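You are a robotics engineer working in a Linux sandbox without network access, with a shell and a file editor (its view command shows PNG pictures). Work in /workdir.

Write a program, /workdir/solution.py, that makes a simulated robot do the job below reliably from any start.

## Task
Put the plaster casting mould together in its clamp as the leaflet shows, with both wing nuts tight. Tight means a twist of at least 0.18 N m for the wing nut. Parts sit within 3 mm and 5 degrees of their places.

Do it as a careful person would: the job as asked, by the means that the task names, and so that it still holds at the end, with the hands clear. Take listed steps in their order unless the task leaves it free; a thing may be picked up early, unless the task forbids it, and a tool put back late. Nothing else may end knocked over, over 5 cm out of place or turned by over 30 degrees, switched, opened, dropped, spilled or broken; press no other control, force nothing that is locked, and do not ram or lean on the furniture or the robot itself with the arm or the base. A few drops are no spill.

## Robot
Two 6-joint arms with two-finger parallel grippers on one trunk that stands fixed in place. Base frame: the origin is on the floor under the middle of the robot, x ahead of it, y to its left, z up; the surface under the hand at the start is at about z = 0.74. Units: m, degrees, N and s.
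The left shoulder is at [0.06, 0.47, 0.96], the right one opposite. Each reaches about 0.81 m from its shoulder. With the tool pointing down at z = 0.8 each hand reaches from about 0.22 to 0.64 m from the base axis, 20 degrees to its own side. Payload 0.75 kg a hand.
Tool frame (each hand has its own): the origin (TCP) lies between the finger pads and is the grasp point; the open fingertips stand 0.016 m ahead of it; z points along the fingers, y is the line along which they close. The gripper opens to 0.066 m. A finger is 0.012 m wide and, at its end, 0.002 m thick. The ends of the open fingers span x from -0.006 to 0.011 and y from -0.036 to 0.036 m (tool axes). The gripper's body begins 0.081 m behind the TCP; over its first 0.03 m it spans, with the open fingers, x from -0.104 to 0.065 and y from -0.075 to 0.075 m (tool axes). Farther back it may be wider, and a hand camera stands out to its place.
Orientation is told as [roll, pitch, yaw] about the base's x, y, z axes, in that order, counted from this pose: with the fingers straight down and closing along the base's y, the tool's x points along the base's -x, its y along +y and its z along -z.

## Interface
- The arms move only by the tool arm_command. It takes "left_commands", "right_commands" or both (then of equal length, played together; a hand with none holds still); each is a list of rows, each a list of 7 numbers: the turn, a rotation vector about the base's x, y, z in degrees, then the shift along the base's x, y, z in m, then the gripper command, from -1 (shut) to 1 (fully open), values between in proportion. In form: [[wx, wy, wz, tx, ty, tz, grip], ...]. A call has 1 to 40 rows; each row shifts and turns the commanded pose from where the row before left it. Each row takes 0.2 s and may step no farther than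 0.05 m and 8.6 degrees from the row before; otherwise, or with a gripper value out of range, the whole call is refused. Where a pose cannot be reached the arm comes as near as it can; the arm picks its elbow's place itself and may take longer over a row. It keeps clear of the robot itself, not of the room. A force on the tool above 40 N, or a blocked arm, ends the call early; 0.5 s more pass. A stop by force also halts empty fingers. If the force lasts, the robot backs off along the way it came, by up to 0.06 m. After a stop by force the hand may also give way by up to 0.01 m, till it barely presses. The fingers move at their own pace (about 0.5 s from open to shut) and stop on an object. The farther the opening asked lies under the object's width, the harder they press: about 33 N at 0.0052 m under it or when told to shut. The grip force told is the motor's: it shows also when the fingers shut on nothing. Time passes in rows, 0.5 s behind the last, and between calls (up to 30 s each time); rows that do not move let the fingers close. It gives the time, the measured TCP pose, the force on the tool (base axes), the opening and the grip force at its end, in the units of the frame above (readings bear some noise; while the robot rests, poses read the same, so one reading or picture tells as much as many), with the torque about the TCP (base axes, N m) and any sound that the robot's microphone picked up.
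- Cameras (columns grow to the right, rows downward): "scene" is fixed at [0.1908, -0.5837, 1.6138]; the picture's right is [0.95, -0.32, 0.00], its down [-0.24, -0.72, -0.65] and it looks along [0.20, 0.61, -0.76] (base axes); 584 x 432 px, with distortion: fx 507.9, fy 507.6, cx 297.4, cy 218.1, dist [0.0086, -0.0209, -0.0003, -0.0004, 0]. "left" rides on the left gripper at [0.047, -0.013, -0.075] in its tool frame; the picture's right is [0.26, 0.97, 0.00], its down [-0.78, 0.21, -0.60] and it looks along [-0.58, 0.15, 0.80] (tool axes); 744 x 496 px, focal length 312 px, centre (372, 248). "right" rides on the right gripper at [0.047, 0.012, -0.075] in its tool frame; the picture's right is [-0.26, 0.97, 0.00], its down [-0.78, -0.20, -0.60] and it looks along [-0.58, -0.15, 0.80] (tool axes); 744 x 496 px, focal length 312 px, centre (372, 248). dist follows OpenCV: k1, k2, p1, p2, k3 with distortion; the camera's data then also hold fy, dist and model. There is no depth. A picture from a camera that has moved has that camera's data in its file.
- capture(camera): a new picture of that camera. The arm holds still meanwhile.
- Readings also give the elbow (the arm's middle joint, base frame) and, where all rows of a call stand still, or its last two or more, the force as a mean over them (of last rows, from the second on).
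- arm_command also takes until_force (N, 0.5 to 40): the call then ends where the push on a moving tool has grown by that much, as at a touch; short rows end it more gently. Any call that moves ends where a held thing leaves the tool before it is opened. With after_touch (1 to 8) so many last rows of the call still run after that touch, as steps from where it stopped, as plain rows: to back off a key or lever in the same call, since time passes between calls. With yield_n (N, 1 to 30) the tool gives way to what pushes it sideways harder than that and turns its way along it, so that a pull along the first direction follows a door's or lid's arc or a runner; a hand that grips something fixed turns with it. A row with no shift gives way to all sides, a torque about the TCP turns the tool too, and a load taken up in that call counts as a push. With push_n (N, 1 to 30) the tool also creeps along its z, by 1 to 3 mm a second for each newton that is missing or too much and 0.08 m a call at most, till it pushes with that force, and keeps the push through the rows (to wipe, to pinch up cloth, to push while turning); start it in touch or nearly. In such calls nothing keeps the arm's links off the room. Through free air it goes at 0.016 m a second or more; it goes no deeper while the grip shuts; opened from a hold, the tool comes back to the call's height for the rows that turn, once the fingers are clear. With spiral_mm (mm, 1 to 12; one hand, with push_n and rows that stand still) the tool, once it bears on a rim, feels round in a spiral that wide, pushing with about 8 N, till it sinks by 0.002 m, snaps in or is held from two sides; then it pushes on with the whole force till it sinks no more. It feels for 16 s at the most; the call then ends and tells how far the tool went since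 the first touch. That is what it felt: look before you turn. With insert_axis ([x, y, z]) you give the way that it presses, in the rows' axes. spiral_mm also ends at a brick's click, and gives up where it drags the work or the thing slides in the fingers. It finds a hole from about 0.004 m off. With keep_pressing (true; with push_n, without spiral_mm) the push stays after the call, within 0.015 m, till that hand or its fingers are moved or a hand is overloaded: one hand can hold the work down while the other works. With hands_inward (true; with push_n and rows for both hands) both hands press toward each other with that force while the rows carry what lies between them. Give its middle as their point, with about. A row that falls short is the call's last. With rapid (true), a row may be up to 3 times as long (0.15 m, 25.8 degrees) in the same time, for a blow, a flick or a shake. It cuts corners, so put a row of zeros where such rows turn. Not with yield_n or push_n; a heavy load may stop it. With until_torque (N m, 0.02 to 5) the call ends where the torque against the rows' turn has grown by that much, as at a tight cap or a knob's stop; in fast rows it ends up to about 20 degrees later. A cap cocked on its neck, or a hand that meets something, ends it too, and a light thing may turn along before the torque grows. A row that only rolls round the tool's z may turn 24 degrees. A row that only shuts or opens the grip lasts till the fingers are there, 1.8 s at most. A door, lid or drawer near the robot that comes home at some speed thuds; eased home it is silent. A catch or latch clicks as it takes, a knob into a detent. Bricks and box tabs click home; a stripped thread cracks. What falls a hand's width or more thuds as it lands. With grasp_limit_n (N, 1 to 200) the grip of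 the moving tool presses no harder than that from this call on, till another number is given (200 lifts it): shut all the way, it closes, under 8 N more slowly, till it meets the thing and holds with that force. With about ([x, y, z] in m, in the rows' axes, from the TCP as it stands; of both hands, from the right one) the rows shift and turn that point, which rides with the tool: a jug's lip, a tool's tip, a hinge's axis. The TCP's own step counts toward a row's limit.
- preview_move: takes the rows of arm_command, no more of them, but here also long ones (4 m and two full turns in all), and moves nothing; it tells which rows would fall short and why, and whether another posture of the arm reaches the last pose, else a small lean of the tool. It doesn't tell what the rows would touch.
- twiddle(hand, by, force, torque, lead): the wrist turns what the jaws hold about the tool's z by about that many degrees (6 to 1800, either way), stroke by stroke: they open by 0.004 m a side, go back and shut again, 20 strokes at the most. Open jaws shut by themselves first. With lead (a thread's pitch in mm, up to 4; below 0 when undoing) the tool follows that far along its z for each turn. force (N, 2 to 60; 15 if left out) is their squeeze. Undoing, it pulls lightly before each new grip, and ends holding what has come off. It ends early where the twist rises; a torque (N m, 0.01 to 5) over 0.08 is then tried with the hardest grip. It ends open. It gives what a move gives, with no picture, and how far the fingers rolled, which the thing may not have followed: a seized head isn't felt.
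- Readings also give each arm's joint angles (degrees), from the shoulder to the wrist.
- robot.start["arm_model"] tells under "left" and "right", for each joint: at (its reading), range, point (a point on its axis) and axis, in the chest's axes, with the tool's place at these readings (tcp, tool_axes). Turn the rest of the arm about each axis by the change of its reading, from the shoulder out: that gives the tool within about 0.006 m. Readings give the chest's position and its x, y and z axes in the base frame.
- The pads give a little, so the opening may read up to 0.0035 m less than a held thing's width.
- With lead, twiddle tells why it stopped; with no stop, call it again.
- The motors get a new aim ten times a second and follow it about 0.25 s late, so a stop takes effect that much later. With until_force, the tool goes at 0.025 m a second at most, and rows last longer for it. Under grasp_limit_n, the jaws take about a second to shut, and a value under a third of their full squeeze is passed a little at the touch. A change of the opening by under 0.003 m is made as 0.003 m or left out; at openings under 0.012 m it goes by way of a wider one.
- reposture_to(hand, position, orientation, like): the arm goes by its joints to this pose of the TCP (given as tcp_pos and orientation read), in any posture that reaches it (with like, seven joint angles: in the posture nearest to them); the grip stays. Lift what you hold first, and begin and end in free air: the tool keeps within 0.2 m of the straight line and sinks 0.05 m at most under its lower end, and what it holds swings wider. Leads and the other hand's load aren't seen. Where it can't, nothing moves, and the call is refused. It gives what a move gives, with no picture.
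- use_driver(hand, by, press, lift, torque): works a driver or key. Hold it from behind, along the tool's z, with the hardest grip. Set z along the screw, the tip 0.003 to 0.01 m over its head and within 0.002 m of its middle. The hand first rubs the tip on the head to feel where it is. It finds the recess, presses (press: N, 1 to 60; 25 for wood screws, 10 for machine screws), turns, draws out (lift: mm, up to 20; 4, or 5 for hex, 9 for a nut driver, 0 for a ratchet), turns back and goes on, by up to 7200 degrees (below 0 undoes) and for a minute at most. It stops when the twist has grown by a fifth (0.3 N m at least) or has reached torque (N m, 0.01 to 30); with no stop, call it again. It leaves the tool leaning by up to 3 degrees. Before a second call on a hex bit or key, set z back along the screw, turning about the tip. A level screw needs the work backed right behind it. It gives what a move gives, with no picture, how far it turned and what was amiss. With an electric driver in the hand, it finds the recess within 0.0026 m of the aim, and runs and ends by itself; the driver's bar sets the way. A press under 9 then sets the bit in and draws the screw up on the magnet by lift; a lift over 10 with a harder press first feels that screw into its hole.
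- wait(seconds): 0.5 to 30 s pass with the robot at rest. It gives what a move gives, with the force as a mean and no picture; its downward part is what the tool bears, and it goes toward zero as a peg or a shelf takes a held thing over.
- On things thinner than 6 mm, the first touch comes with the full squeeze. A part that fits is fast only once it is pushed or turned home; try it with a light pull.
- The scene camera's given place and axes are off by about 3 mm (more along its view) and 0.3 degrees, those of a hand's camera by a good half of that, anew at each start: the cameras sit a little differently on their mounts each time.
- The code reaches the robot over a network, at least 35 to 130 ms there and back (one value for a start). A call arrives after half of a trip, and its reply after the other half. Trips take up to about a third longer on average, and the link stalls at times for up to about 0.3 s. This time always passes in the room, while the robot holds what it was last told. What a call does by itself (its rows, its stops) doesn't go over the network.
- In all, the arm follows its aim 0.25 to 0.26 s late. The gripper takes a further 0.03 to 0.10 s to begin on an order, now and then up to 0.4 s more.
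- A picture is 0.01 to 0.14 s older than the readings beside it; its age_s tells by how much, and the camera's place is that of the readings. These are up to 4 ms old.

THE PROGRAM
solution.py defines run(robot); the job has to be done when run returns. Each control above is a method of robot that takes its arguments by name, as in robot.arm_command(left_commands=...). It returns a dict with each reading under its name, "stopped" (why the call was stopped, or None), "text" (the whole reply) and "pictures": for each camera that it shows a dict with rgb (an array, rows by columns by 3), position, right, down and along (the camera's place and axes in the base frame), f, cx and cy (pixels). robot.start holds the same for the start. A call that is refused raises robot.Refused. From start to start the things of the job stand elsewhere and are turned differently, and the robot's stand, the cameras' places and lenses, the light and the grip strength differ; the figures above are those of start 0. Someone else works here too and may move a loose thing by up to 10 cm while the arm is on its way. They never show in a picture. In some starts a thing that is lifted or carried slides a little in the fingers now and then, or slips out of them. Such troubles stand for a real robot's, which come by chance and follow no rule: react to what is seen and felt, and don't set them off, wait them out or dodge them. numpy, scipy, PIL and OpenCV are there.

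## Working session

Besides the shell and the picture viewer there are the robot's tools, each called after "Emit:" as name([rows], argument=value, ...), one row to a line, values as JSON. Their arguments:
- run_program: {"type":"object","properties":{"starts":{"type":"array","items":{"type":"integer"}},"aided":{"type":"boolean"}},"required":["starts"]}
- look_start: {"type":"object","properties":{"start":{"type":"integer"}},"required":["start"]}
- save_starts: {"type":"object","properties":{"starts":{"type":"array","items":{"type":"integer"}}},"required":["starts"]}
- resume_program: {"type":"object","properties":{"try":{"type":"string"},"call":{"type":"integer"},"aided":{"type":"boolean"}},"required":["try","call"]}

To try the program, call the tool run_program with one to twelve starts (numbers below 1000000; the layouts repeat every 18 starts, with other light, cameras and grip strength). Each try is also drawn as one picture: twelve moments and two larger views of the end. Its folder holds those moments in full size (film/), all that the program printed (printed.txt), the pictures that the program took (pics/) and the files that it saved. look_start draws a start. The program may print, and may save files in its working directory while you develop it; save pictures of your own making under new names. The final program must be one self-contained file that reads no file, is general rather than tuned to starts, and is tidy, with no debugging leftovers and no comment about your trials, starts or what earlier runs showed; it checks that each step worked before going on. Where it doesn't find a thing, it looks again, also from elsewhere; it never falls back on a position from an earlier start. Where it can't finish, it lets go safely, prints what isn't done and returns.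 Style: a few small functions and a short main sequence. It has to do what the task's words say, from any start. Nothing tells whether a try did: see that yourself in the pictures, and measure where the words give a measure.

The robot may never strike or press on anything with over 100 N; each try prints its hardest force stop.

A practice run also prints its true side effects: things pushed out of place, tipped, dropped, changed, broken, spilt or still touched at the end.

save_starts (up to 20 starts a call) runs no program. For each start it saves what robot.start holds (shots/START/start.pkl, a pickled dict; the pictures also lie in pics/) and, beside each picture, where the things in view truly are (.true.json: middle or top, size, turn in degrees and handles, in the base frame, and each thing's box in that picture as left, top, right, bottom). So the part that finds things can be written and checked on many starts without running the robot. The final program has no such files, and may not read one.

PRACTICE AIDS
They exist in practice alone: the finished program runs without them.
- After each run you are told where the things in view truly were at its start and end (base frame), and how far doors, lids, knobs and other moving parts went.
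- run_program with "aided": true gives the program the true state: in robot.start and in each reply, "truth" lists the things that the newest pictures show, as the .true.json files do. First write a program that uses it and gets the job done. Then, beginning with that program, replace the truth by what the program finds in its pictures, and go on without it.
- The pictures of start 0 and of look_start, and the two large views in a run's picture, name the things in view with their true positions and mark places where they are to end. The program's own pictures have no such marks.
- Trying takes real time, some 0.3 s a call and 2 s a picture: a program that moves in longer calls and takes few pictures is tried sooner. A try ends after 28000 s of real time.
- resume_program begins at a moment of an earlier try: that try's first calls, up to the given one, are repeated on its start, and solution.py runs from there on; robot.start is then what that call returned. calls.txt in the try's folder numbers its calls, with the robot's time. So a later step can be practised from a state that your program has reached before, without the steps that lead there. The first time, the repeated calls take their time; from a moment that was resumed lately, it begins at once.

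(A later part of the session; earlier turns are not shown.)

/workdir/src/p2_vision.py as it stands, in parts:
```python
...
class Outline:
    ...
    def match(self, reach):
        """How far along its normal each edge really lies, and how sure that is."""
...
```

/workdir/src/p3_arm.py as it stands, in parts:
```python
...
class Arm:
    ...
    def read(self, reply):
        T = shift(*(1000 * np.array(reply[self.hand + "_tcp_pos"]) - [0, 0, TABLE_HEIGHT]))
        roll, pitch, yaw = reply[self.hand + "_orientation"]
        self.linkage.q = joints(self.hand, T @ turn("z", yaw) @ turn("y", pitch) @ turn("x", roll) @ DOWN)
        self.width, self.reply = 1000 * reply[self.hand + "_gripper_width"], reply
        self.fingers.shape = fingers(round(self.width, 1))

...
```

```bash
cd /workdir/dev; awk '/SPANNER right/{c++} c>=1' ../runs/069_start127/printed.txt | grep -v "look" | awk '/SPANNER left/{p=0} /SPANNER right/{p=1} p' | sed -n '55,190p' | cut -c1-150
```

```text
[725 1324s] REL met -73 gap 1.09 yaw 141 behind 53 count 1884 [(124, -91.0, 0), (141, -129.0, 0), (140, 90.0, 0)]
[729 1331s]   settle 3 calls miss [0.1 0.4 2.1] max 0.8 q [ 39.  56.  36.   2.  61. -11.]
[731 1334s] roll 165 T 0.06 w 23.1 lag [-0.9 -2.2 -0.4 -0.3 -0.3  0.3] at [-5.1  5.2  9.8]
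[733 1336s] REL met 25 gap 0.42 yaw 52 behind 50 count 1974 [(124, -91.0, 0), (141, 142.0, 0), (140, 90.0, 0)]
[737 1344s]   settle 3 calls miss [ 1.1 -0.  -2.6] max 1.4 q [ 39.  55.  37.   2.  61. -99.]
[739 1347s] roll 92 T -0.01 w 20.8 lag [ 0.8 -0.6  0.   0.6  0.7  0.2] at [ 9.8 -1.6 20. ]
[741 1348s] REL met -63 gap 0.26 yaw 122 behind 45 count 2084 [(124, -91.0, 0), (140, 32.0, 0), (140, 90.0, 0)]
[743 1353s]   settle 1 calls miss [ 0.2  0.6 -0.5] max 0.7 q [39. 55. 37.  3. 60. 10.]
[745 1356s] roll 103 T 0.20 w 23.7 lag [ 0.3 -1.8 -0.5  0.2 -1.3  0.9] at [ 3.7 -9.6  9.8]
[747 1357s] REL met 47 gap 0.16 yaw 131 behind 65 count 2074 [(124, -90.0, 0), (140, 41.0, 0), (140, 90.0, 0)]
[750 1363s]   settle 2 calls miss [ 0.4  0.1 -1.6] max 0.7 q [39. 55. 37.  2. 61. -1.]
[752 1366s] roll 102 T 0.21 w 23.0 lag [ 0.7 -2.1 -0.5  0.5 -1.4  0.2] at [  6.6 -13.5  10.2]
[754 1367s] REL met 36 gap 0.11 yaw 128 behind 62 count 2078 [(124, -90.0, 0), (140, 38.0, 0), (140, 90.0, 0)]
[757 1373s]   settle 2 calls miss [ 0.4  1.3 -0.3] max 1.3 q [39. 55. 37.  2. 61.  4.]
[759 1375s] roll 102 T 0.13 w 22.4 lag [-0.6 -0.9 -0.7 -0.3 -0.   0.7] at [-2.1  0.8  5.7]
[761 1377s] REL met 40 gap -0.12 yaw 92 behind 26 count 2113 [(124, -91.0, 0), (140, 2.0, 0), (140, 90.0, 0)]
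[764 1384s]   settle 2 calls miss [-0.6 -0.3 -2.4] max 1.1 q [  39.   54.   38.    3.   60. -137.]
[766 1386s] roll -75 T 0.06 w 22.4 lag [-0.3 -0.6 -1.4  0.   0.6  0.6] at [-4.   5.7  8.3]
[768 1388s] REL met -101 gap 0.23 yaw 81 behind 15 count 2125 [(124, -91.0, 0), (140, -10.0, 0), (140, 90.0, 0)]
[768 1388s] MARK down
[771 1394s] SPANNER right wing nut right tilt 28 gap 0.18 count 2124
[775 1400s]   settle 3 calls miss [ 0.8  0.2 -2.4] max 1.2 q [  39.   54.   38.    2.   60. -125.]
[778 1402s] roll -89 T 0.08 w 19.4 lag [-0.3 -1.9 -1.3 -0.1  0.8  0.6] at [-2.9  2.2  7. ]
[779 1403s] roll -84 T 0.06 w 19.2 lag [-0.4 -2.  -0.9  0.  -0.   0. ] at [-4.9  1.9  6.6]
[780 1404s] roll -79 T 0.11 w 19.2 lag [-0.4 -1.9 -0.6  0.  -0.2  0.2] at [-4.4  2.2  9.7]
[781 1405s] roll -74 T 0.13 w 19.2 lag [-0.4 -1.8 -0.8  0.  -0.   0.3] at [-4.2  2.   9.8]
[782 1406s] roll -69 T 0.11 w 19.2 lag [-0.4 -1.7 -1.   0.   0.2  0.3] at [-4.2  2.4  9.8]
[783 1406s] roll -64 T 0.04 w 19.4 lag [-0.3 -1.6 -0.7  0.1 -0.2  0.1] at [-4.1  1.5 12. ]
[784 1407s] roll -59 T 0.08 w 19.4 lag [-0.2 -1.6 -0.6  0.2 -0.3  0.3] at [-2.7  0.4 12.6]
[785 1408s] roll -54 T 0.09 w 19.2 lag [-0.2 -1.7 -0.5  0.4 -0.2  0.1] at [-1.7 -0.3 12.9]
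[786 1409s] roll -49 T 0.07 w 19.2 lag [-0.1 -1.7 -0.5  0.3 -0.3  0.2] at [-1.6 -0.7 12.5]
[787 1410s] roll -44 T 0.12 w 19.1 lag [-0.  -1.5 -0.9  0.3 -0.2  0.5] at [-1.6 -2.  12.2]
[788 1410s] roll -39 T 0.12 w 19.0 lag [ 0.  -1.4 -1.2  0.2 -0.   0.1] at [-1.9 -2.1 11.5]
[790 1412s] REL met -89 gap 0.02 yaw 98 behind 68 count 2107 [(124, -91.0, 0), (140, 8.0, 0), (140, 90.0, 0)]
[818 1455s] SPANNER right wing nut right tilt 28 gap 0.15 count 2106
[820 1460s]   settle 1 calls miss [0.  0.2 2.1] max 0.8 q [  39.   55.   37.    2.   60. -143.]
[823 1463s] roll -107 T 0.06 w 19.4 lag [-0.4 -2.2 -0.   0.  -0.5  0.6] at [-2.5  1.   4.9]
[824 1463s] roll -102 T 0.09 w 19.5 lag [-0.4 -2.2 -0.  -0.2 -0.4  0.5] at [-2.9  1.9  5.1]
[825 1464s] roll -97 T 0.05 w 19.2 lag [-0.5 -2.3  0.6 -0.3 -1.3  0.6] at [-4.3  1.9  7.2]
[826 1465s] roll -92 T 0.08 w 19.2 lag [-0.5 -2.2  0.7 -0.1 -1.3  0.4] at [-3.4  2.   8.9]
[827 1466s] roll -87 T 0.11 w 19.4 lag [-0.5 -2.1  0.4 -0.2 -0.7  0.3] at [-3.1  2.7  8.8]
[828 1467s] roll -82 T 0.18 w 19.4 lag [-0.6 -1.9 -0.2 -0.1 -0.3  0.5] at [-3.4  3.   8.7]
[829 1467s] roll -77 T 0.18 w 19.2 lag [-0.6 -1.7 -0.5  0.   0.1  0.2] at [-3.4  3.3  8.6]
[830 1468s] roll -72 T 0.04 w 18.9 lag [-0.6 -1.6 -0.6 -0.  -0.4  0.4] at [-5.1  2.4  8.2]
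[831 1469s] roll -67 T 0.07 w 19.2 lag [-0.6 -1.7 -0.4 -0.1 -0.5  0.4] at [-4.9  2.6  8.8]
[832 1470s] roll -62 T 0.01 w 20.7 lag [-0.8 -1.5 -0.4 -0.1 -1.   0. ] at [-7.1  3.  10. ]
[833 1471s] roll -57 T 0.15 w 21.1 lag [-0.8 -1.5 -0.6 -0.1 -0.6  0.2] at [-7.   4.  10.2]
[835 1472s] REL met -107 gap -0.07 yaw 119 behind 71 count 2085 [(124, -91.0, 0), (140, 29.0, 0), (140, 39.0, 0)]
[862 1514s] SPANNER right wing nut right tilt 28 gap 0.17 count 2085
[864 1517s]   settle 1 calls miss [-0.2  1.1 -1.5] max 1.3 q [39. 55. 38.  2. 60. 14.]
[867 1520s] roll 50 T 0.08 w 19.2 lag [-0.2 -2.1 -0.  -0.1 -0.1  0.5] at [ 0.3 -1.3  6. ]
[868 1521s] roll 55 T 0.06 w 19.1 lag [-0.3 -2.  -0.2 -0.1  0.   0.5] at [ 0.1 -1.1  6.1]
[869 1522s] roll 60 T 0.02 w 19.4 lag [-0.3 -1.8 -0.7  0.1  0.5  0.3] at [ 0.6 -1.6  6. ]
[870 1523s] roll 65 T 0.08 w 18.9 lag [-0.1 -1.9 -0.3 -0.  -0.1  0.2] at [ 0.9 -2.7  6.9]
[871 1524s] roll 70 T 0.12 w 19.2 lag [-0.2 -1.9 -0.3  0.2 -0.3  0.1] at [ 0.7 -3.5  6.6]
[872 1525s] roll 75 T 0.16 w 19.4 lag [-0.  -1.8 -0.3 -0.  -0.5  0.7] at [ 0.8 -4.6  6.4]
[873 1526s] roll 80 T 0.07 w 19.2 lag [ 0.1 -1.8 -0.3  0.1 -0.5  0.5] at [ 1.7 -5.6  6.6]
[874 1526s] roll 85 T 0.11 w 19.8 lag [ 0.1 -1.8 -0.3  0.1 -0.6  0.5] at [ 2.  -6.6  6.4]
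[875 1527s] roll 90 T 0.18 w 20.0 lag [ 0.2 -1.8 -0.5  0.2 -0.6  0.8] at [ 1.9 -7.6  5.8]
[876 1528s] roll 95 T 0.13 w 20.3 lag [ 0.2 -1.8 -0.5  0.2 -0.6  0.8] at [ 2.2 -8.2  5.4]
[877 1529s] roll 100 T 0.20 w 20.4 lag [ 0.3 -1.8 -0.6  0.2 -0.7  0.7] at [ 2.2 -9.3  4.8]
[879 1530s] REL met 50 gap 0.17 yaw 125 behind 56 count 2079 [(124, -90.0, 0), (140, 35.0, 0), (140, -1.0, 0)]
[907 1573s] SPANNER right wing nut right tilt 28 gap 0.08 count 2078
[912 1578s]   settle 4 calls miss [-0.4  0.9  3.9] max 1.7 q [39. 55. 37.  2. 60.  7.]
[915 1581s] roll 42 T 0.05 w 19.5 lag [-0.1 -1.8 -0.1  0.  -0.2  0.5] at [ 2.2 -1.   6.3]
[916 1582s] roll 47 T 0.09 w 19.2 lag [-0.2 -1.7 -0.3  0.2 -0.2  0.4] at [ 1.9 -0.9  6.2]
[917 1583s] roll 52 T 0.09 w 19.2 lag [-0.1 -1.7 -0.3  0.  -0.1  0.5] at [ 2.  -0.8  6.4]
[918 1584s] roll 57 T 0.12 w 18.9 lag [-0.1 -1.7 -0.3 -0.1 -0.2  0.3] at [ 1.6 -1.   6.4]
[919 1585s] roll 62 T 0.09 w 19.4 lag [-0.1 -1.6 -0.4  0.1 -0.1  0.3] at [ 1.7 -1.   6.5]
[920 1586s] roll 67 T 0.14 w 19.4 lag [-0.2 -1.7 -0.1  0.  -0.7  0.3] at [ 0.6 -1.2  6.3]
[921 1587s] roll 72 T 0.18 w 19.6 lag [-0.2 -1.7 -0.4 -0.  -0.4  0.6] at [ 1.  -0.9  5.9]
[922 1587s] roll 77 T 0.17 w 19.5 lag [-0.2 -1.7 -0.3  0.  -0.5  0.5] at [ 0.6 -0.8  5.8]
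[923 1588s] roll 82 T 0.16 w 19.8 lag [-0.2 -1.5 -0.8 -0.1  0.   0.7] at [ 0.7 -0.5  5.5]
[924 1589s] roll 87 T 0.15 w 19.9 lag [-0.3 -1.7 -0.4  0.  -0.5  0.3] at [-0.2 -0.3  5.4]
[925 1590s] roll 92 T 0.24 w 19.8 lag [-0.2 -1.4 -0.6 -0.2 -0.9  0.8] at [-1.7 -1.1  6. ]
[927 1591s] REL met 43 gap -0.03 yaw 95 behind 19 count 2109 [(124, -90.0, 0), (140, 5.0, 0), (140, -38.0, 0)]
[948 1627s] SPANNER right wing nut right tilt 28 gap 0.35 count 2109
[951 1632s]   settle 2 calls miss [0.1 1.1 2.2] max 1.3 q [  38.   55.   38.    3.   60. -140.]
[954 1635s] roll -105 T 0.07 w 19.0 lag [-0.3 -1.7 -0.7 -0.1 -0.2  0.9] at [-2.6  2.   6.5]
[955 1636s] roll -99 T 0.16 w 19.2 lag [-0.3 -1.7 -0.8 -0.2  0.   0.5] at [-2.6  2.8  7.1]
[956 1637s] roll -95 T 0.24 w 19.9 lag [-0.4 -1.7 -0.7 -0.1 -0.2  1. ] at [-3.4  3.   6.7]
[957 1638s] roll -89 T 0.03 w 19.0 lag [-0.5 -1.7 -0.9 -0.2 -0.5  0.4] at [-5.6  3.2  5.7]
[958 1638s] roll -84 T 0.20 w 19.2 lag [-0.5 -1.6 -1.1 -0.1 -0.3  0.9] at [-5.4  3.2  6. ]
[959 1639s] roll -79 T 0.15 w 20.2 lag [-0.5 -1.6 -0.9 -0.3 -0.4  0.9] at [-5.9  3.7  6.2]
[960 1640s] roll -74 T 0.19 w 20.7 lag [-0.6 -1.5 -1.1 -0.2 -0.2  0.7] at [-6.1  4.2  6.5]
[961 1641s] roll -69 T 0.05 w 21.2 lag [-0.5 -1.6 -0.7 -0.3 -0.6  0.5] at [-6.2  4.2  7.5]
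[962 1642s] roll -64 T 0.10 w 21.5 lag [-0.6 -1.4 -1.1 -0.2 -0.1  0.6] at [-6.   4.5  7.6]
[963 1643s] roll -59 T 0.15 w 21.8 lag [-0.6 -1.3 -1.5 -0.3  0.3  0.6] at [-5.8  4.8  7.5]
[964 1644s] roll -54 T 0.11 w 22.0 lag [-0.6 -1.2 -1.4 -0.   0.1  0.2] at [-5.9  4.4  8.5]
[966 1645s] REL met -104 gap 0.12 yaw 96 behind 51 count 2108 [(124, -90.0, 0), (140, 5.0, 0), (140, -43.0, 0)]
[988 1684s] SPANNER right wing nut right tilt 28 gap 0.27 count 2108
[992 1690s]   settle 3 calls miss [-1.   0.4 -2. ] max 1.3 q [  39.   55.   38.    2.   59. -140.]
[995 1693s] roll -105 T 0.11 w 18.6 lag [-0.5 -0.8 -0.1 -0.2 -0.7  0.5] at [-2.3  1.8  6.3]
[996 1694s] roll -100 T 0.16 w 19.1 lag [-0.6 -0.8 -0.2 -0.1 -0.6  0.6] at [-2.6  2.4  6.2]
[997 1694s] roll -95 T 0.38 w 19.8 lag [-0.7 -0.7 -0.4  0.  -0.3  1. ] at [-2.7  2.8  6. ]
[998 1696s] roll -90 T 0.06 w 20.0 lag [-0.8 -0.7 -0.7 -0.  -0.2  0.3] at [-4.2  4.   5. ]
[999 1696s] roll -85 T 0.18 w 20.3 lag [-0.8 -0.8 -0.4 -0.2 -0.3  0.5] at [-4.3  4.4  5.1]
[1000 1697s] roll -80 T 0.16 w 20.3 lag [-0.8 -0.8 -0.5 -0.2 -0.1  0.7] at [-4.1  4.9  5.3]
[1001 1698s] roll -75 T 0.28 w 20.2 lag [-0.9 -0.9 -0.3 -0.1 -0.2  0.8] at [-4.   5.3  5.3]
[1002 1699s] roll -70 T 0.24 w 20.2 lag [-0.9 -0.9 -0.2 -0.1 -0.1  0.9] at [-3.7  5.5  5.9]
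[1003 1700s] roll -65 T 0.23 w 20.4 lag [-0.9 -1.   0.1 -0.2 -0.3  0.9] at [-3.5  6.1  6.3]
[1004 1701s] roll -60 T 0.24 w 20.8 lag [-0.9 -1.  -0.  -0.2 -0.   0.7] at [-3.5  6.7  6.2]
[1005 1702s] roll -55 T 0.35 w 21.5 lag [-1.  -1.   0.1 -0.1 -0.1  0.5] at [-3.7  7.1  6.8]
[1007 1704s] REL met -104 gap -0.04 yaw 63 behind 17 count 2140 [(124, -90.0, 0), (140, -27.0, 0), (140, -46.0, 0)]
[1034 1746s] SPANNER right wing nut right tilt 28 gap 0.18 count 2140
[1036 1750s]   settle 1 calls miss [ 0.3 -1.1 -1. ] max 1.2 q [  39.   56.   36.    2.   61. -110.]
[1039 1753s] roll -73 T 0.09 w 18.5 lag [-0.6 -2.1 -0.2 -0.2 -0.3  0.4] at [-2.2  3.5  8.5]
[1040 1754s] roll -68 T 0.04 w 17.9 lag [-0.7 -2.  -0.1  0.  -0.7  0. ] at [-3.3  3.7 10.7]
[1041 1755s] roll -63 T 0.16 w 18.5 lag [-0.7 -1.9 -0.1 -0.  -0.7  0.4] at [-3.2  4.1 11.4]
[1042 1756s] roll -59 T 0.25 w 18.2 lag [-0.7 -1.9 -0.2 -0.  -0.8  0.8] at [-3.4  3.8 11.2]
[1043 1756s] roll -54 T 0.23 w 17.9 lag [-0.8 -2.   0.2  0.  -1.2  0.7] at [-3.9  3.5 11.1]
[1044 1757s] roll -49 T 0.13 w 18.5 lag [-0.7 -1.8 -0.3 -0.  -1.   0.5] at [-3.7  2.6 10.9]
[1045 1758s] roll -43 T 0.12 w 18.2 lag [-0.6 -1.8 -0.4  0.2 -1.   0.4] at [-3.   1.  10.4]
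[1046 1759s] roll -38 T 0.10 w 18.2 lag [-0.5 -1.7 -0.5  0.1 -1.   0.3] at [-2.7  0.2 10.6]
[1047 1760s] roll -34 T 0.14 w 17.5 lag [-0.4 -1.8 -0.3  0.1 -1.3  0.6] at [-2.  -1.  10.5]
[1048 1761s] roll -28 T -0.04 w 20.5 lag [ 0.1 -1.7 -0.7  0.1 -0.9  0. ] at [ 1.5 -5.2  9.5]
[1049 1762s] roll -24 T 0.15 w 20.5 lag [ 0.1 -1.7 -0.7  0.  -0.9  0.8] at [ 1.4 -5.   9.4]
[1051 1763s] REL met -73 gap 0.01 yaw 64 behind 50 count 2140 [(124, -90.0, 0), (140, -26.0, 0), (140, -49.0, 0)]
[1075 1808s] SPANNER right wing nut right tilt 28 gap 0.17 count 2139
[1075 1808s] MARK down
[1077 1810s] SPANNER right wing nut right tilt 28 gap 0.22 count 2139
[1080 1814s]   settle 2 calls miss [-0.4 -0.6 -0.7] max 0.7 q [  39.   55.   37.    2.   60. -110.]
[1083 1817s] roll -74 T 0.12 w 19.2 lag [-0.5 -1.8 -0.6 -0.3  0.3  0.6] at [-1.1  3.5  8.5]
[1084 1818s] roll -69 T 0.06 w 18.6 lag [-0.7 -1.8 -0.6 -0.1 -0.   0.2] at [-3.4  4.5  8.1]
[1085 1819s] roll -64 T 0.11 w 18.5 lag [-0.8 -1.9 -0.3 -0.1 -0.6  0.2] at [-4.7  4.3  8.1]
[1086 1820s] roll -59 T 0.15 w 18.9 lag [-0.8 -1.8 -0.5 -0.3 -0.3  0.4] at [-4.7  5.1  7.9]
[1087 1821s] roll -54 T 0.13 w 19.6 lag [-0.9 -1.8 -0.3 -0.  -0.7  0.6] at [-5.1  4.5  8.9]
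[1088 1822s] roll -49 T 0.25 w 20.5 lag [-0.8 -1.8 -0.3 -0.2 -0.6  1. ] at [-5.1  4.7  9. ]
[1089 1823s] STOPPED stopped in row 1 (right hand): the held thing left the tool; the commanded pose is now the measured one
[1089 1823s] roll -44 T 0.01 w 17.5 lag [0. 0. 0. 0. 0. 0.] at [-3.1  0.5  9.7]
[1092 1825s] REL met -73 gap 0.11 yaw 63 behind 30 count 2140 [(124, -90.0, 0), (140, -26.0, 0), (140, -53.0, 0)]
[1113 1864s] SPANNER right wing nut right tilt 28 gap 0.16 count 2139
[1115 1868s]   settle 1 calls miss [-0.2  0.9  1.3] max 1.0 q [  39.   55.   37.    2.   61. -110.]
[1118 1871s] roll -74 T 0.03 w 18.7 lag [-0.5 -2.1  0.  -0.  -0.1  0.4] at [-1.6  3.4  8.7]
[1119 1872s] roll -69 T 0.10 w 18.6 lag [-0.5 -2.  -0.1 -0.3 -0.2  0.5] at [-3.3  4.1  8. ]
[1120 1872s] roll -64 T 0.31 w 19.8 lag [-0.6 -2.  -0.3 -0.1  0.1  0.9] at [-2.8  4.6  8.1]
```

```bash
cd /workdir/dev; awk '/^\[79[0-9] /{c=1} c' ../runs/069_start125/printed.txt | grep -v "look" | awk '/SPANNER left/{p=0} /SPANNER right/{p=1} p' | cut -c1-150; echo; awk '/^\[88[0-9] /{c=1} c' ../runs/069_start123/printed.txt | grep -v "look" | cut -c1-150 | head -24
```

```text
[811 1346s] SPANNER right wing nut right tilt 16 gap -0.41 count 2278
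[814 1351s]   settle 2 calls miss [0.6 0.6 2.7] max 1.3 q [  42.   55.   35.    1.   73. -155.]
[817 1354s] roll -115 T 0.23 w 20.4 lag [-0.3 -2.  -0.6 -0.2  0.1  0.4] at [-2.2  1.3  3.6]
[818 1355s] STOPPED stopped in row 1 (right hand): the held thing left the tool; the commanded pose is now the measured one
[818 1355s] roll -110 T 0.07 w 19.2 lag [0. 0. 0. 0. 0. 0.] at [-4.5  1.3  4.1]
[821 1358s] REL met -114 gap -0.40 yaw 106 behind 5 count 2279 [(124, 90.0, 0), (140, 16.0, 0), (140, 26.0, 0)]
[842 1394s] SPANNER right wing nut right tilt 19 gap -0.58 count 2278
[847 1401s]   settle 4 calls miss [ 0.9 -0.3  0.1] max 0.9 q [  43.   52.   42.    0.   67. -154.]
[850 1404s] roll -114 T 0.22 w 20.4 lag [ 0.  -0.4 -0.5 -0.2 -0.3  0.9] at [-2.9  2.4  4.4]
[851 1406s] STOPPED stopped in row 1 (right hand): the held thing left the tool; the commanded pose is now the measured one
[851 1406s] roll -109 T 0.01 w 19.2 lag [0. 0. 0. 0. 0. 0.] at [-4.8  2.4  4.8]
[854 1408s] REL met -114 gap -0.60 yaw 105 behind 4 count 2279 [(124, 90.0, 0), (140, 14.0, 0), (140, 24.0, 0)]
[874 1444s] SPANNER right wing nut right tilt 19 gap -0.50 count 2279
[876 1449s]   settle 1 calls miss [-0.9 -0.1 -1.6] max 1.1 q [  42.   52.   42.    0.   67. -153.]
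[879 1452s] roll -113 T 0.20 w 20.6 lag [-0.5 -0.8 -0.2  0.  -0.5  0.5] at [-2.5  2.4  4.6]
[880 1452s] roll -108 T 0.16 w 19.2 lag [-0.6 -0.6 -0.7 -0.1 -0.6  0.4] at [-4.7  2.6  4.2]
[881 1454s] STOPPED stopped in row 1 (right hand): the held thing left the tool; the commanded pose is now the measured one
[881 1454s] roll -105 T 0.11 w 19.2 lag [0. 0. 0. 0. 0. 0.] at [-5.7  2.7  5. ]
[884 1456s] REL met -112 gap -0.61 yaw 102 behind 5 count 2282 [(124, 90.0, 0), (140, 11.0, 0), (140, 23.0, 0)]
[906 1493s] SPANNER right wing nut right tilt 19 gap -0.57 count 2281
[910 1499s]   settle 3 calls miss [ 0.3  0.  -2.1] max 0.8 q [  42.   51.   42.    1.   66. -149.]
[913 1502s] roll -109 T 0.11 w 18.7 lag [-0.4 -0.6 -0.5 -0.1 -0.9  0.5] at [-4.2  2.6  6.1]
[914 1503s] roll -104 T 0.48 w 19.2 lag [-0.5 -0.7 -0.4  0.1 -0.9  1. ] at [-4.2  3.2  6.5]
[915 1504s] roll -100 T 0.72 w 21.1 lag [-0.6 -0.6 -0.6  0.1 -0.7  1.5] at [-4.3  3.5  6.4]
[917 1506s] REL met -108 gap -0.71 yaw 100 behind 8 count 2282 [(124, 90.0, 0), (140, 9.0, 0), (140, 22.0, 0)]
The mould is together and both wing nuts are tight.
[918 1512s] MARK end
[918 1512s] real 2722 cpu 366
                                                                                                                                                      

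[880 1542s] roll 83 T 0.35 w 21.5 lag [-0.2 -0.8 -0.2  0.3 -0.6  0.8] at [-0.4 -1.   3.7]
[881 1543s] roll 88 T 0.26 w 21.5 lag [-0.2 -0.7 -0.3  0.2 -0.6  0.3] at [-1.4 -0.6  3.3]
[883 1545s] REL met 38 gap -0.30 yaw 95 behind 13 count 2287 [(124, -90.0, 0), (140, 10.0, 0), (140, 6.0, 0)]
[888 1557s] SPANNER left wing nut left tilt 4 gap 0.14 count 2224
[890 1560s]   settle 1 calls miss [0.8 0.5 0.3] max 0.9 q [35. 49. 44.  1. 83. 44.]
[893 1563s] roll -8 T 0.15 w 19.4 lag [-0.2 -0.9 -0.2 -0.1 -0.2 -0.7] at [-0.8 -0.3  2.2]
[894 1564s] roll -3 T 0.17 w 20.3 lag [-0.2 -0.9 -0.3 -0.2  0.2 -0.7] at [ 0.1 -1.2  2.1]
[895 1565s] roll 2 T 0.33 w 21.2 lag [-0.2 -0.9 -0.3 -0.2  0.6 -0.7] at [ 0.8 -2.6  2.3]
[896 1566s] roll 4 T 2.15 w 21.2 lag [-0.2 -0.9 -0.2 -0.3  0.5 -4.5] at [ 0.9 -2.6  2.3]
[898 1567s] REL met -7 gap 0.13 yaw 99 behind 10 count 2226 [(124, -90.0, 0), (140, 9.0, 0), (140, 6.0, 0)]
[903 1579s] SPANNER right wing nut right tilt 19 gap -0.44 count 2287
[906 1584s]   settle 2 calls miss [-0.2  1.1 -0.3] max 1.1 q [  42.   52.   42.    1.   68. -144.]
[909 1587s] roll -104 T 0.06 w 19.7 lag [-0.2 -0.9 -0.2 -0.2 -0.3  0.8] at [-3.2  1.6  6.4]
[910 1588s] roll -99 T 0.18 w 20.0 lag [-0.3 -1.  -0.  -0.1 -0.3  0.7] at [-3.2  2.6  6.6]
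[911 1588s] roll -94 T 0.27 w 21.5 lag [-0.3 -1.  -0.1 -0.2 -0.3  0.9] at [-4.3  2.9  5.8]
[912 1590s] roll -89 T 0.51 w 22.0 lag [-0.4 -1.  -0.2 -0.1 -0.3  1.4] at [-5.   3.4  5.4]
[913 1591s] roll -84 T 0.34 w 22.6 lag [-0.6 -1.  -0.1 -0.2 -0.3  0.7] at [-5.8  4.6  5.5]
[914 1592s] roll -79 T 0.41 w 23.2 lag [-0.6 -1.  -0.1 -0.3 -0.1  1.1] at [-6.   5.4  5.8]
[915 1593s] roll -74 T 0.35 w 23.5 lag [-0.7 -1.  -0.1 -0.3  0.1  1. ] at [-6.2  6.8  5.7]
[916 1594s] roll -68 T 0.28 w 23.8 lag [-0.8 -1.  -0.2 -0.1  0.5  0.6] at [-6.2  8.3  5.9]
[917 1595s] roll -64 T 0.36 w 23.8 lag [-0.9 -1.1 -0.  -0.2  0.7  0.8] at [-5.8  9.6  6.4]
[918 1596s] roll -59 T 0.45 w 23.8 lag [-0.9 -1.1  0.1 -0.2  0.7  1.2] at [-5.7 10.5  7.1]
[919 1596s] roll -54 T 0.38 w 23.2 lag [-0.9 -1.1  0.2 -0.4  1.   1.3] at [-5.2 11.8  7.8]
[921 1598s] REL met -103 gap -0.58 yaw 95 behind 49 count 2287 [(124, -90.0, 0), (140, 9.0, 0), (140, 5.0, 0)]
```

```bash
cd /workdir/dev; cat > t27.py <<'EOF'
# tightening strokes with a tilted hand: tilt, roll at contact, peak torque, lag behind the fingers
import sys,glob,re,numpy as np
rows=[]; down=[]
for d in sorted(sum((glob.glob('/workdir/runs/%03d_start%s'%(int(a.split('.')[0]),(a.split('.')+['*'])[1])) for a in sys.argv[1:]),[])):
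    R=[]
    for l in open(d+'/printed.txt').read().split('\n'):
        m=re.match(r'\[(\d+) \d+s\] +(.*)',l)
        if not m: continue
        t=m[2].split()
        if t[0]=='SPANNER': tilt=int(t[6]); count=float(t[10]); R=[]
        if t[0]=='roll': R.append((float(t[1]),float(t[3]),float(t[5]),float(m[2].split('at [')[1].strip(']').split()[2])))
        if t[0]=='REL':
            c=float(t[10]); met=float(t[2])
            if len(R)>1: rows.append((tilt,(met+90)%180-90,max(r[1] for r in R),R[-1][0]-met,c-count,max(r[2] for r in R),R[0][3],R[-1][3],c,d[-3:],m[1]))
            elif R: down.append((tilt,(met+90)%180-90,R[-1][0]-met,c-count))
            count=c; R=[]
for r in sorted(r for r in rows if r[0]>10): print('t%d met %4.0f  T %.2f pushed %3.0f turned %3.0f w %.1f z %.1f->%.1f count %.0f %s:%s'%r)
for lo,hi in ((0,8),(9,20),(21,40)):
    D=np.array([x for x in down if lo<=x[0]<=hi])
    print(lo,hi,[(a,np.round((D[:,2]-D[:,3])[(D[:,1]>=a)&(D[:,1]<a+30)]).astype(int).tolist() if lo else round(np.mean((D[:,2]-D[:,3])[(D[:,1]>=a)&(D[:,1]<a+30)]))) for a in range(-90,90,30)])
EOF
python t27.py 68 69
```

```text
t13 met  -84  T 0.20 pushed  50 turned  52 w 19.8 z 3.3->4.2 count 2181 127:813
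t13 met  -75  T 0.36 pushed  49 turned  40 w 20.3 z 3.1->9.3 count 2178 109:752
t13 met  -37  T 0.74 pushed  39 turned  28 w 21.5 z 3.9->7.8 count 2206 109:801
t13 met  -33  T 0.28 pushed  49 turned  40 w 20.5 z 3.8->8.5 count 2221 127:857
t13 met   -9  T 0.81 pushed  14 turned   1 w 23.0 z 2.9->3.7 count 2207 109:845
t13 met   -8  T 0.80 pushed  13 turned   1 w 22.6 z 4.2->4.5 count 2208 109:879
t13 met    6  T 0.53 pushed  48 turned  39 w 20.3 z 4.1->5.0 count 2259 127:902
t13 met   44  T 0.68 pushed  14 turned   5 w 19.4 z 8.4->8.6 count 2264 127:943
t13 met   49  T 0.82 pushed  13 turned   4 w 20.5 z 4.6->3.6 count 2267 127:983
t13 met   52  T 0.50 pushed  50 turned   3 w 23.8 z 2.6->2.8 count 2270 127:1029
t13 met   55  T 0.40 pushed   8 turned   3 w 19.4 z 2.3->2.4 count 2273 127:1067
t13 met   59  T 0.92 pushed  13 turned   1 w 22.4 z 8.8->8.7 count 2274 127:1108
t13 met   60  T 0.95 pushed  14 turned   1 w 22.1 z 4.8->6.0 count 2275 127:1145
t13 met   61  T 0.79 pushed   9 turned   0 w 21.8 z 3.1->2.9 count 2275 127:1178
t13 met   62  T 1.00 pushed  13 turned   1 w 23.3 z 5.4->5.5 count 2276 127:1217
t13 met   63  T 0.68 pushed  24 turned  15 w 21.5 z 5.3->2.6 count 2291 127:1257
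t13 met   78  T 0.63 pushed  50 turned   1 w 24.4 z 4.4->9.8 count 2291 127:1304
t13 met   79  T 0.82 pushed  18 turned   1 w 22.9 z 4.7->4.9 count 2292 127:1342
t13 met   79  T 0.97 pushed  12 turned   2 w 23.4 z 6.6->6.3 count 2292 127:1421
t13 met   80  T 0.49 pushed   7 turned   0 w 20.3 z 2.3->3.8 count 2291 127:1384
t16 met  -11  T 0.34 pushed  49 turned  40 w 20.4 z 6.5->10.2 count 2244 125:745
t16 met   29  T 0.60 pushed  49 turned  36 w 21.8 z 4.0->3.8 count 2279 125:791
t16 met   66  T 0.23 pushed   4 turned   1 w 20.4 z 3.6->4.1 count 2279 125:821
t19 met  -87  T 0.35 pushed  49 turned  35 w 20.9 z 4.7->5.8 count 2155 129:757
t19 met  -82  T 0.18 pushed  50 turned  73 w 18.2 z 4.3->4.5 count 2204 125:700
t19 met  -79  T 0.46 pushed  49 turned  44 w 20.9 z 5.3->8.6 count 2176 123:750
t19 met  -53  T 0.61 pushed  49 turned  33 w 22.4 z 5.6->12.0 count 2188 129:803
t19 met  -37  T 0.54 pushed  49 turned  41 w 22.0 z 7.2->9.1 count 2217 123:794
t19 met  -22  T 0.72 pushed  34 turned  13 w 23.8 z 6.9->7.4 count 2200 129:839
t19 met    3  T 0.34 pushed  49 turned  34 w 22.9 z 3.8->4.2 count 2250 123:834
t19 met   38  T 0.55 pushed  50 turned  37 w 21.5 z 4.3->3.3 count 2287 123:883
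t19 met   66  T 0.22 pushed   5 turned   1 w 20.4 z 4.4->4.8 count 2279 125:854
t19 met   68  T 0.20 pushed   7 turned   3 w 20.6 z 4.6->5.0 count 2282 125:884
t19 met   72  T 0.72 pushed   8 turned   1 w 21.1 z 6.1->6.4 count 2282 125:917
t19 met   77  T 0.51 pushed  49 turned   0 w 23.8 z 6.4->7.8 count 2287 123:921
t28 met  -89  T 0.13 pushed  50 turned -17 w 19.4 z 7.0->11.5 count 2107 127:790
t28 met  -74  T 0.22 pushed   5 turned  27 w 20.7 z 5.1->5.7 count 2167 109:730
t28 met  -73  T 0.25 pushed  29 turned   1 w 20.5 z 8.5->9.7 count 2140 127:1092
t28 met  -73  T 0.25 pushed  49 turned   0 w 20.5 z 8.5->9.4 count 2140 127:1051
t28 met  -73  T 0.32 pushed  49 turned   1 w 22.9 z 8.7->10.1 count 2140 127:1130
t28 met  -72  T 0.69 pushed  13 turned   2 w 19.2 z 5.9->6.7 count 2142 127:1161
t28 met  -71  T 0.15 pushed  50 turned   2 w 20.2 z 12.2->4.0 count 2143 127:1202
t28 met  -70  T 0.10 pushed  49 turned   1 w 17.8 z 14.3->14.8 count 2143 127:1369
t28 met  -70  T 0.23 pushed  49 turned   1 w 19.8 z 7.9->11.3 count 2143 127:1239
t28 met  -70  T 0.26 pushed  49 turned   1 w 23.1 z 8.1->11.3 count 2143 127:1326
t28 met  -70  T 0.30 pushed  49 turned   0 w 23.0 z 7.1->11.0 count 2142 127:1282
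t28 met  -70  T 0.66 pushed  43 turned   6 w 24.7 z 6.6->9.9 count 2148 127:1406
t28 met  -65  T 0.13 pushed  49 turned   4 w 19.8 z 6.6->4.1 count 2152 127:1444
t28 met  -50  T 0.35 pushed  49 turned  52 w 20.3 z 6.1->4.2 count 2218 109:779
t28 met   -3  T 0.28 pushed  49 turned  23 w 21.5 z 6.4->6.5 count 2241 109:827
t28 met   22  T 1.07 pushed  13 turned   1 w 19.5 z 6.9->7.6 count 2242 109:863
t28 met   43  T 0.24 pushed  49 turned  31 w 19.9 z 6.3->6.0 count 2109 127:927
t28 met   50  T 0.20 pushed  50 turned  -6 w 20.4 z 6.0->4.8 count 2079 127:879
t28 met   73  T 0.18 pushed  50 turned -21 w 21.1 z 4.9->10.2 count 2085 127:835
t28 met   76  T 0.24 pushed  50 turned  -1 w 22.0 z 6.5->8.5 count 2108 127:966
t28 met   76  T 0.38 pushed  49 turned  32 w 21.5 z 6.3->6.8 count 2140 127:1007
t34 met  -64  T 0.48 pushed  48 turned  29 w 21.5 z 8.7->15.2 count 2170 133:887
t34 met  -43  T 0.48 pushed  49 turned  36 w 21.5 z 13.0->20.9 count 2205 133:930
t34 met  -12  T 0.41 pushed  49 turned  41 w 19.2 z 8.1->9.0 count 2245 133:966
t34 met   34  T 0.28 pushed  24 turned  13 w 20.4 z 7.6->7.9 count 2258 133:996
t34 met   49  T 0.44 pushed  49 turned  37 w 20.4 z 8.7->6.6 count 2294 133:1036
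t34 met   88  T 0.39 pushed  50 turned   8 w 22.2 z 6.7->10.6 count 2302 133:1072
0 8 [(-90, 9), (-60, 7), (-30, 9), (0, 6), (30, 7), (60, 11)]
9 20 [(-90, [4, 9, 5, 8, 3, 23, 7, 10, 4, 14, 13, 3, 8, 45, 13, 14, 13, 19, 16, 11]), (-60, [5, 4, 5, 9, 11, 8, 5, 6, 4, 7, 45, 7, 14, 14, 11, 19]), (-30, [73, -4, 8, 8, 65, 62, 7, 10, 5, 30, 8, 8, 8, 13]), (0, [11, 6, 3, 3, 2, 10]), (30, [-2, 0, 3, 5, 61, 8, 8, 4, 13, 12, 14, 14]), (60, [6, 9, 4, 0, 25, 126, 104, 112, 45, 6, 80, 8, 6, 11, 80, 99, 15])]
21 40 [(-90, [58, 4, 37, -7, 12, 54, 44, 53, 45, 49, 134, 157, 5, 6]), (-60, [61, 14, 12, 10, -1, 72, 29, 33, 18, 38, 127, 87, 20, 54, 7, 15]), (-30, [5, 5, 50, 10, 63, 118]), (0, [56, 21, 11, 4, 62, 50, 93, 48, 64, 38, 85, 43]), (30, [46, 11, 10, 28, 66, 62, 27, 40]), (60, [14, 76, 120, 15, 100, 14, 25, 83, 40, 28, -3])]
```

```bash
cd /workdir; ls; wc -l src/*; cat src/p7_nuts.py
```

```text
base.py
build.py
dev
mont.py
old
pics
runs
shots
solution.py
src
start0
survey.py
topview.py
  215 src/p1_shapes.py
  492 src/p2_vision.py
  205 src/p3_arm.py
  186 src/p4_cell.py
  172 src/p5_plan.py
  319 src/p6_handle.py
  150 src/p6z_tipped.py
  114 src/p7_nuts.py
   29 src/p8_main.py
 1882 total


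# ---------------------------------------------------------------- the wing nuts

PITCH, SINK = 1.25, 4
PASSING, SPINNING, TIGHTENING = 52, 22, 19
PIVOT = np.array([[0, 0, TIP[2]]])
LAST_ROLL, BACKLASH, LONG_STROKE, SHORT_STROKE = 165, 38, 155, 50
SNUG, TIGHT = 0.3, 0.65


def to_go(nut):
    """How far a nut has to turn till it meets the bar; beyond that, it clamps the mould."""
    return 360 * THREAD / PITCH - nut.turned


class Spanner:
    """Turns a wing nut by pushing on its wings with both fingertips, which works with a tilted hand too."""

    def __init__(self, cell, nut):
        self.cell, self.nut = cell, nut
        for self.tilt, self.arm in product(range(4, 50, 3), cell.arms):
            if np.isfinite(strain(self.arm, self.pose(), self.pose(raised=True))):
                break
        else:
            raise Trouble(f"the {nut.seat.name} is out of reach")
        cell.park(but=self.arm)
        self.arm.opening = PASSING
        cell.travel(self.arm, self.pose(raised=True))
        self.look()

    def look(self):
        """See where the nut is; it may have turned by any angle."""
        view, nut = self.cell.look(self.arm), self.nut
        if nut.score is not None and nut.score < 0.7:
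            measure_from([view], nut, [nut.local() @ turn("z", a) for a in range(0, 180, 15)], PLAY["nut"])
            if nut.score < 0.2:
                raise Trouble(f"the {nut.seat.name} is not to be seen on its rod")

    def pose(self, roll=0, raised=False):
        point = self.nut.pose()[:3, 3] + [0, 0, 6 + self.tilt / 12 + raised * (20 + 0.4 * self.tilt)]
        return (shift(*point) @ turn("z", bearing(point - SHOULDER[self.arm.hand])) @ turn("y", -self.tilt) @ DOWN
                @ turn("z", roll) @ shift(*-PIVOT[0]))

    def roll(self):
        return SIGNS[self.arm.hand][5] * self.arm.linkage.q[5]

    def roll_to(self, roll, **options):
        goal = np.r_[self.arm.command[:5], SIGNS[self.arm.hand][5] * roll]
        self.arm.send(self.arm.rows(goal, 1), **options)

    def torque(self):
        return -self.arm.tool.pose()[:3, 2] @ self.arm.reply[self.arm.hand + "_torque"]

    def engage(self, opening):
        """Set the fingertips between the wings; gives the roll at which they will meet them."""
        wings = bearing(inv(self.pose())[:3, :3] @ self.nut.pose()[:3, 1]) - 90
        first = (wings + 90 + LAST_ROLL) % 180 - LAST_ROLL
        self.roll_to(first)
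        self.arm.settle(self.pose(first), PIVOT, 1.3)
        self.arm.grip(opening)
        return first + BACKLASH

    def release(self, met):
        """Rise clear of the wings and see how far the nut has turned; gives how far it stayed behind the fingers."""
        nut, pushed = self.nut, max(0, self.roll() - met)
        before = bearing(nut.local()[:, 0])
        nut.put(nut.seat.pose @ shift(z=-PITCH * (nut.turned + pushed) / 360) @ turn("z", before - pushed),
                PLAY["nut"], self.cell.clamp)
        self.arm.opening = PASSING
        self.arm.slide(self.pose(self.roll() - 8, raised=True))
        self.arm.synchronise()
        self.look()
        turned = (before - bearing(nut.local()[:, 0]) - pushed / 2 + 90) % 180 - 90 + pushed / 2
        nut.turned += turned
        return pushed - turned

    def run_down(self):
        """Spin the nut down till it almost touches the bar; any further, it would tip the bar."""
        stalled = 0
        while to_go(self.nut) > 45 and stalled < 6:
            before, met = to_go(self.nut), self.engage(SPINNING)
            self.roll_to(min(LAST_ROLL, met + min(LONG_STROKE, before - 20)), until_torque=SNUG)
            self.release(met)
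            stalled += before - to_go(self.nut) < 10
        if to_go(self.nut) > 400:
            raise Trouble(f"the {self.nut.seat.name} does not run down its thread")

    def tighten(self):
        """Make one short stroke in small steps; gives whether the nut held out against it."""
        met = self.engage(TIGHTENING)
        self.arm.slide(shift(z=-SINK) @ self.arm.tool.pose())
        for roll in np.arange(met, met + SHORT_STROKE + 1, 5):
            self.roll_to(roll)
            held = self.torque() > TIGHT
            if held or self.arm.reply["stopped"]:
                break
        return self.release(met) > SHORT_STROKE / 2 or held


def fasten(cell):
    """Run both nuts down, then tighten them by turns, which keeps the bar level; gives whether both got tight."""
    nuts, held = [seated(cell, step) for step in STEPS[-2:]], []
    try:
        for nut in nuts:
            Spanner(cell, nut).run_down()
        for nut in nuts[::-1] * 7:
            held.append(Spanner(cell, nut).tighten())
            if held[-2:] == [True, True] and max(map(to_go, nuts)) < 10 and sum(map(to_go, nuts)) < -60:
                return True
    except Trouble as trouble:
        print(f"Trying again, since {trouble}.")
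        confirm(cell, nut)
    return False
```

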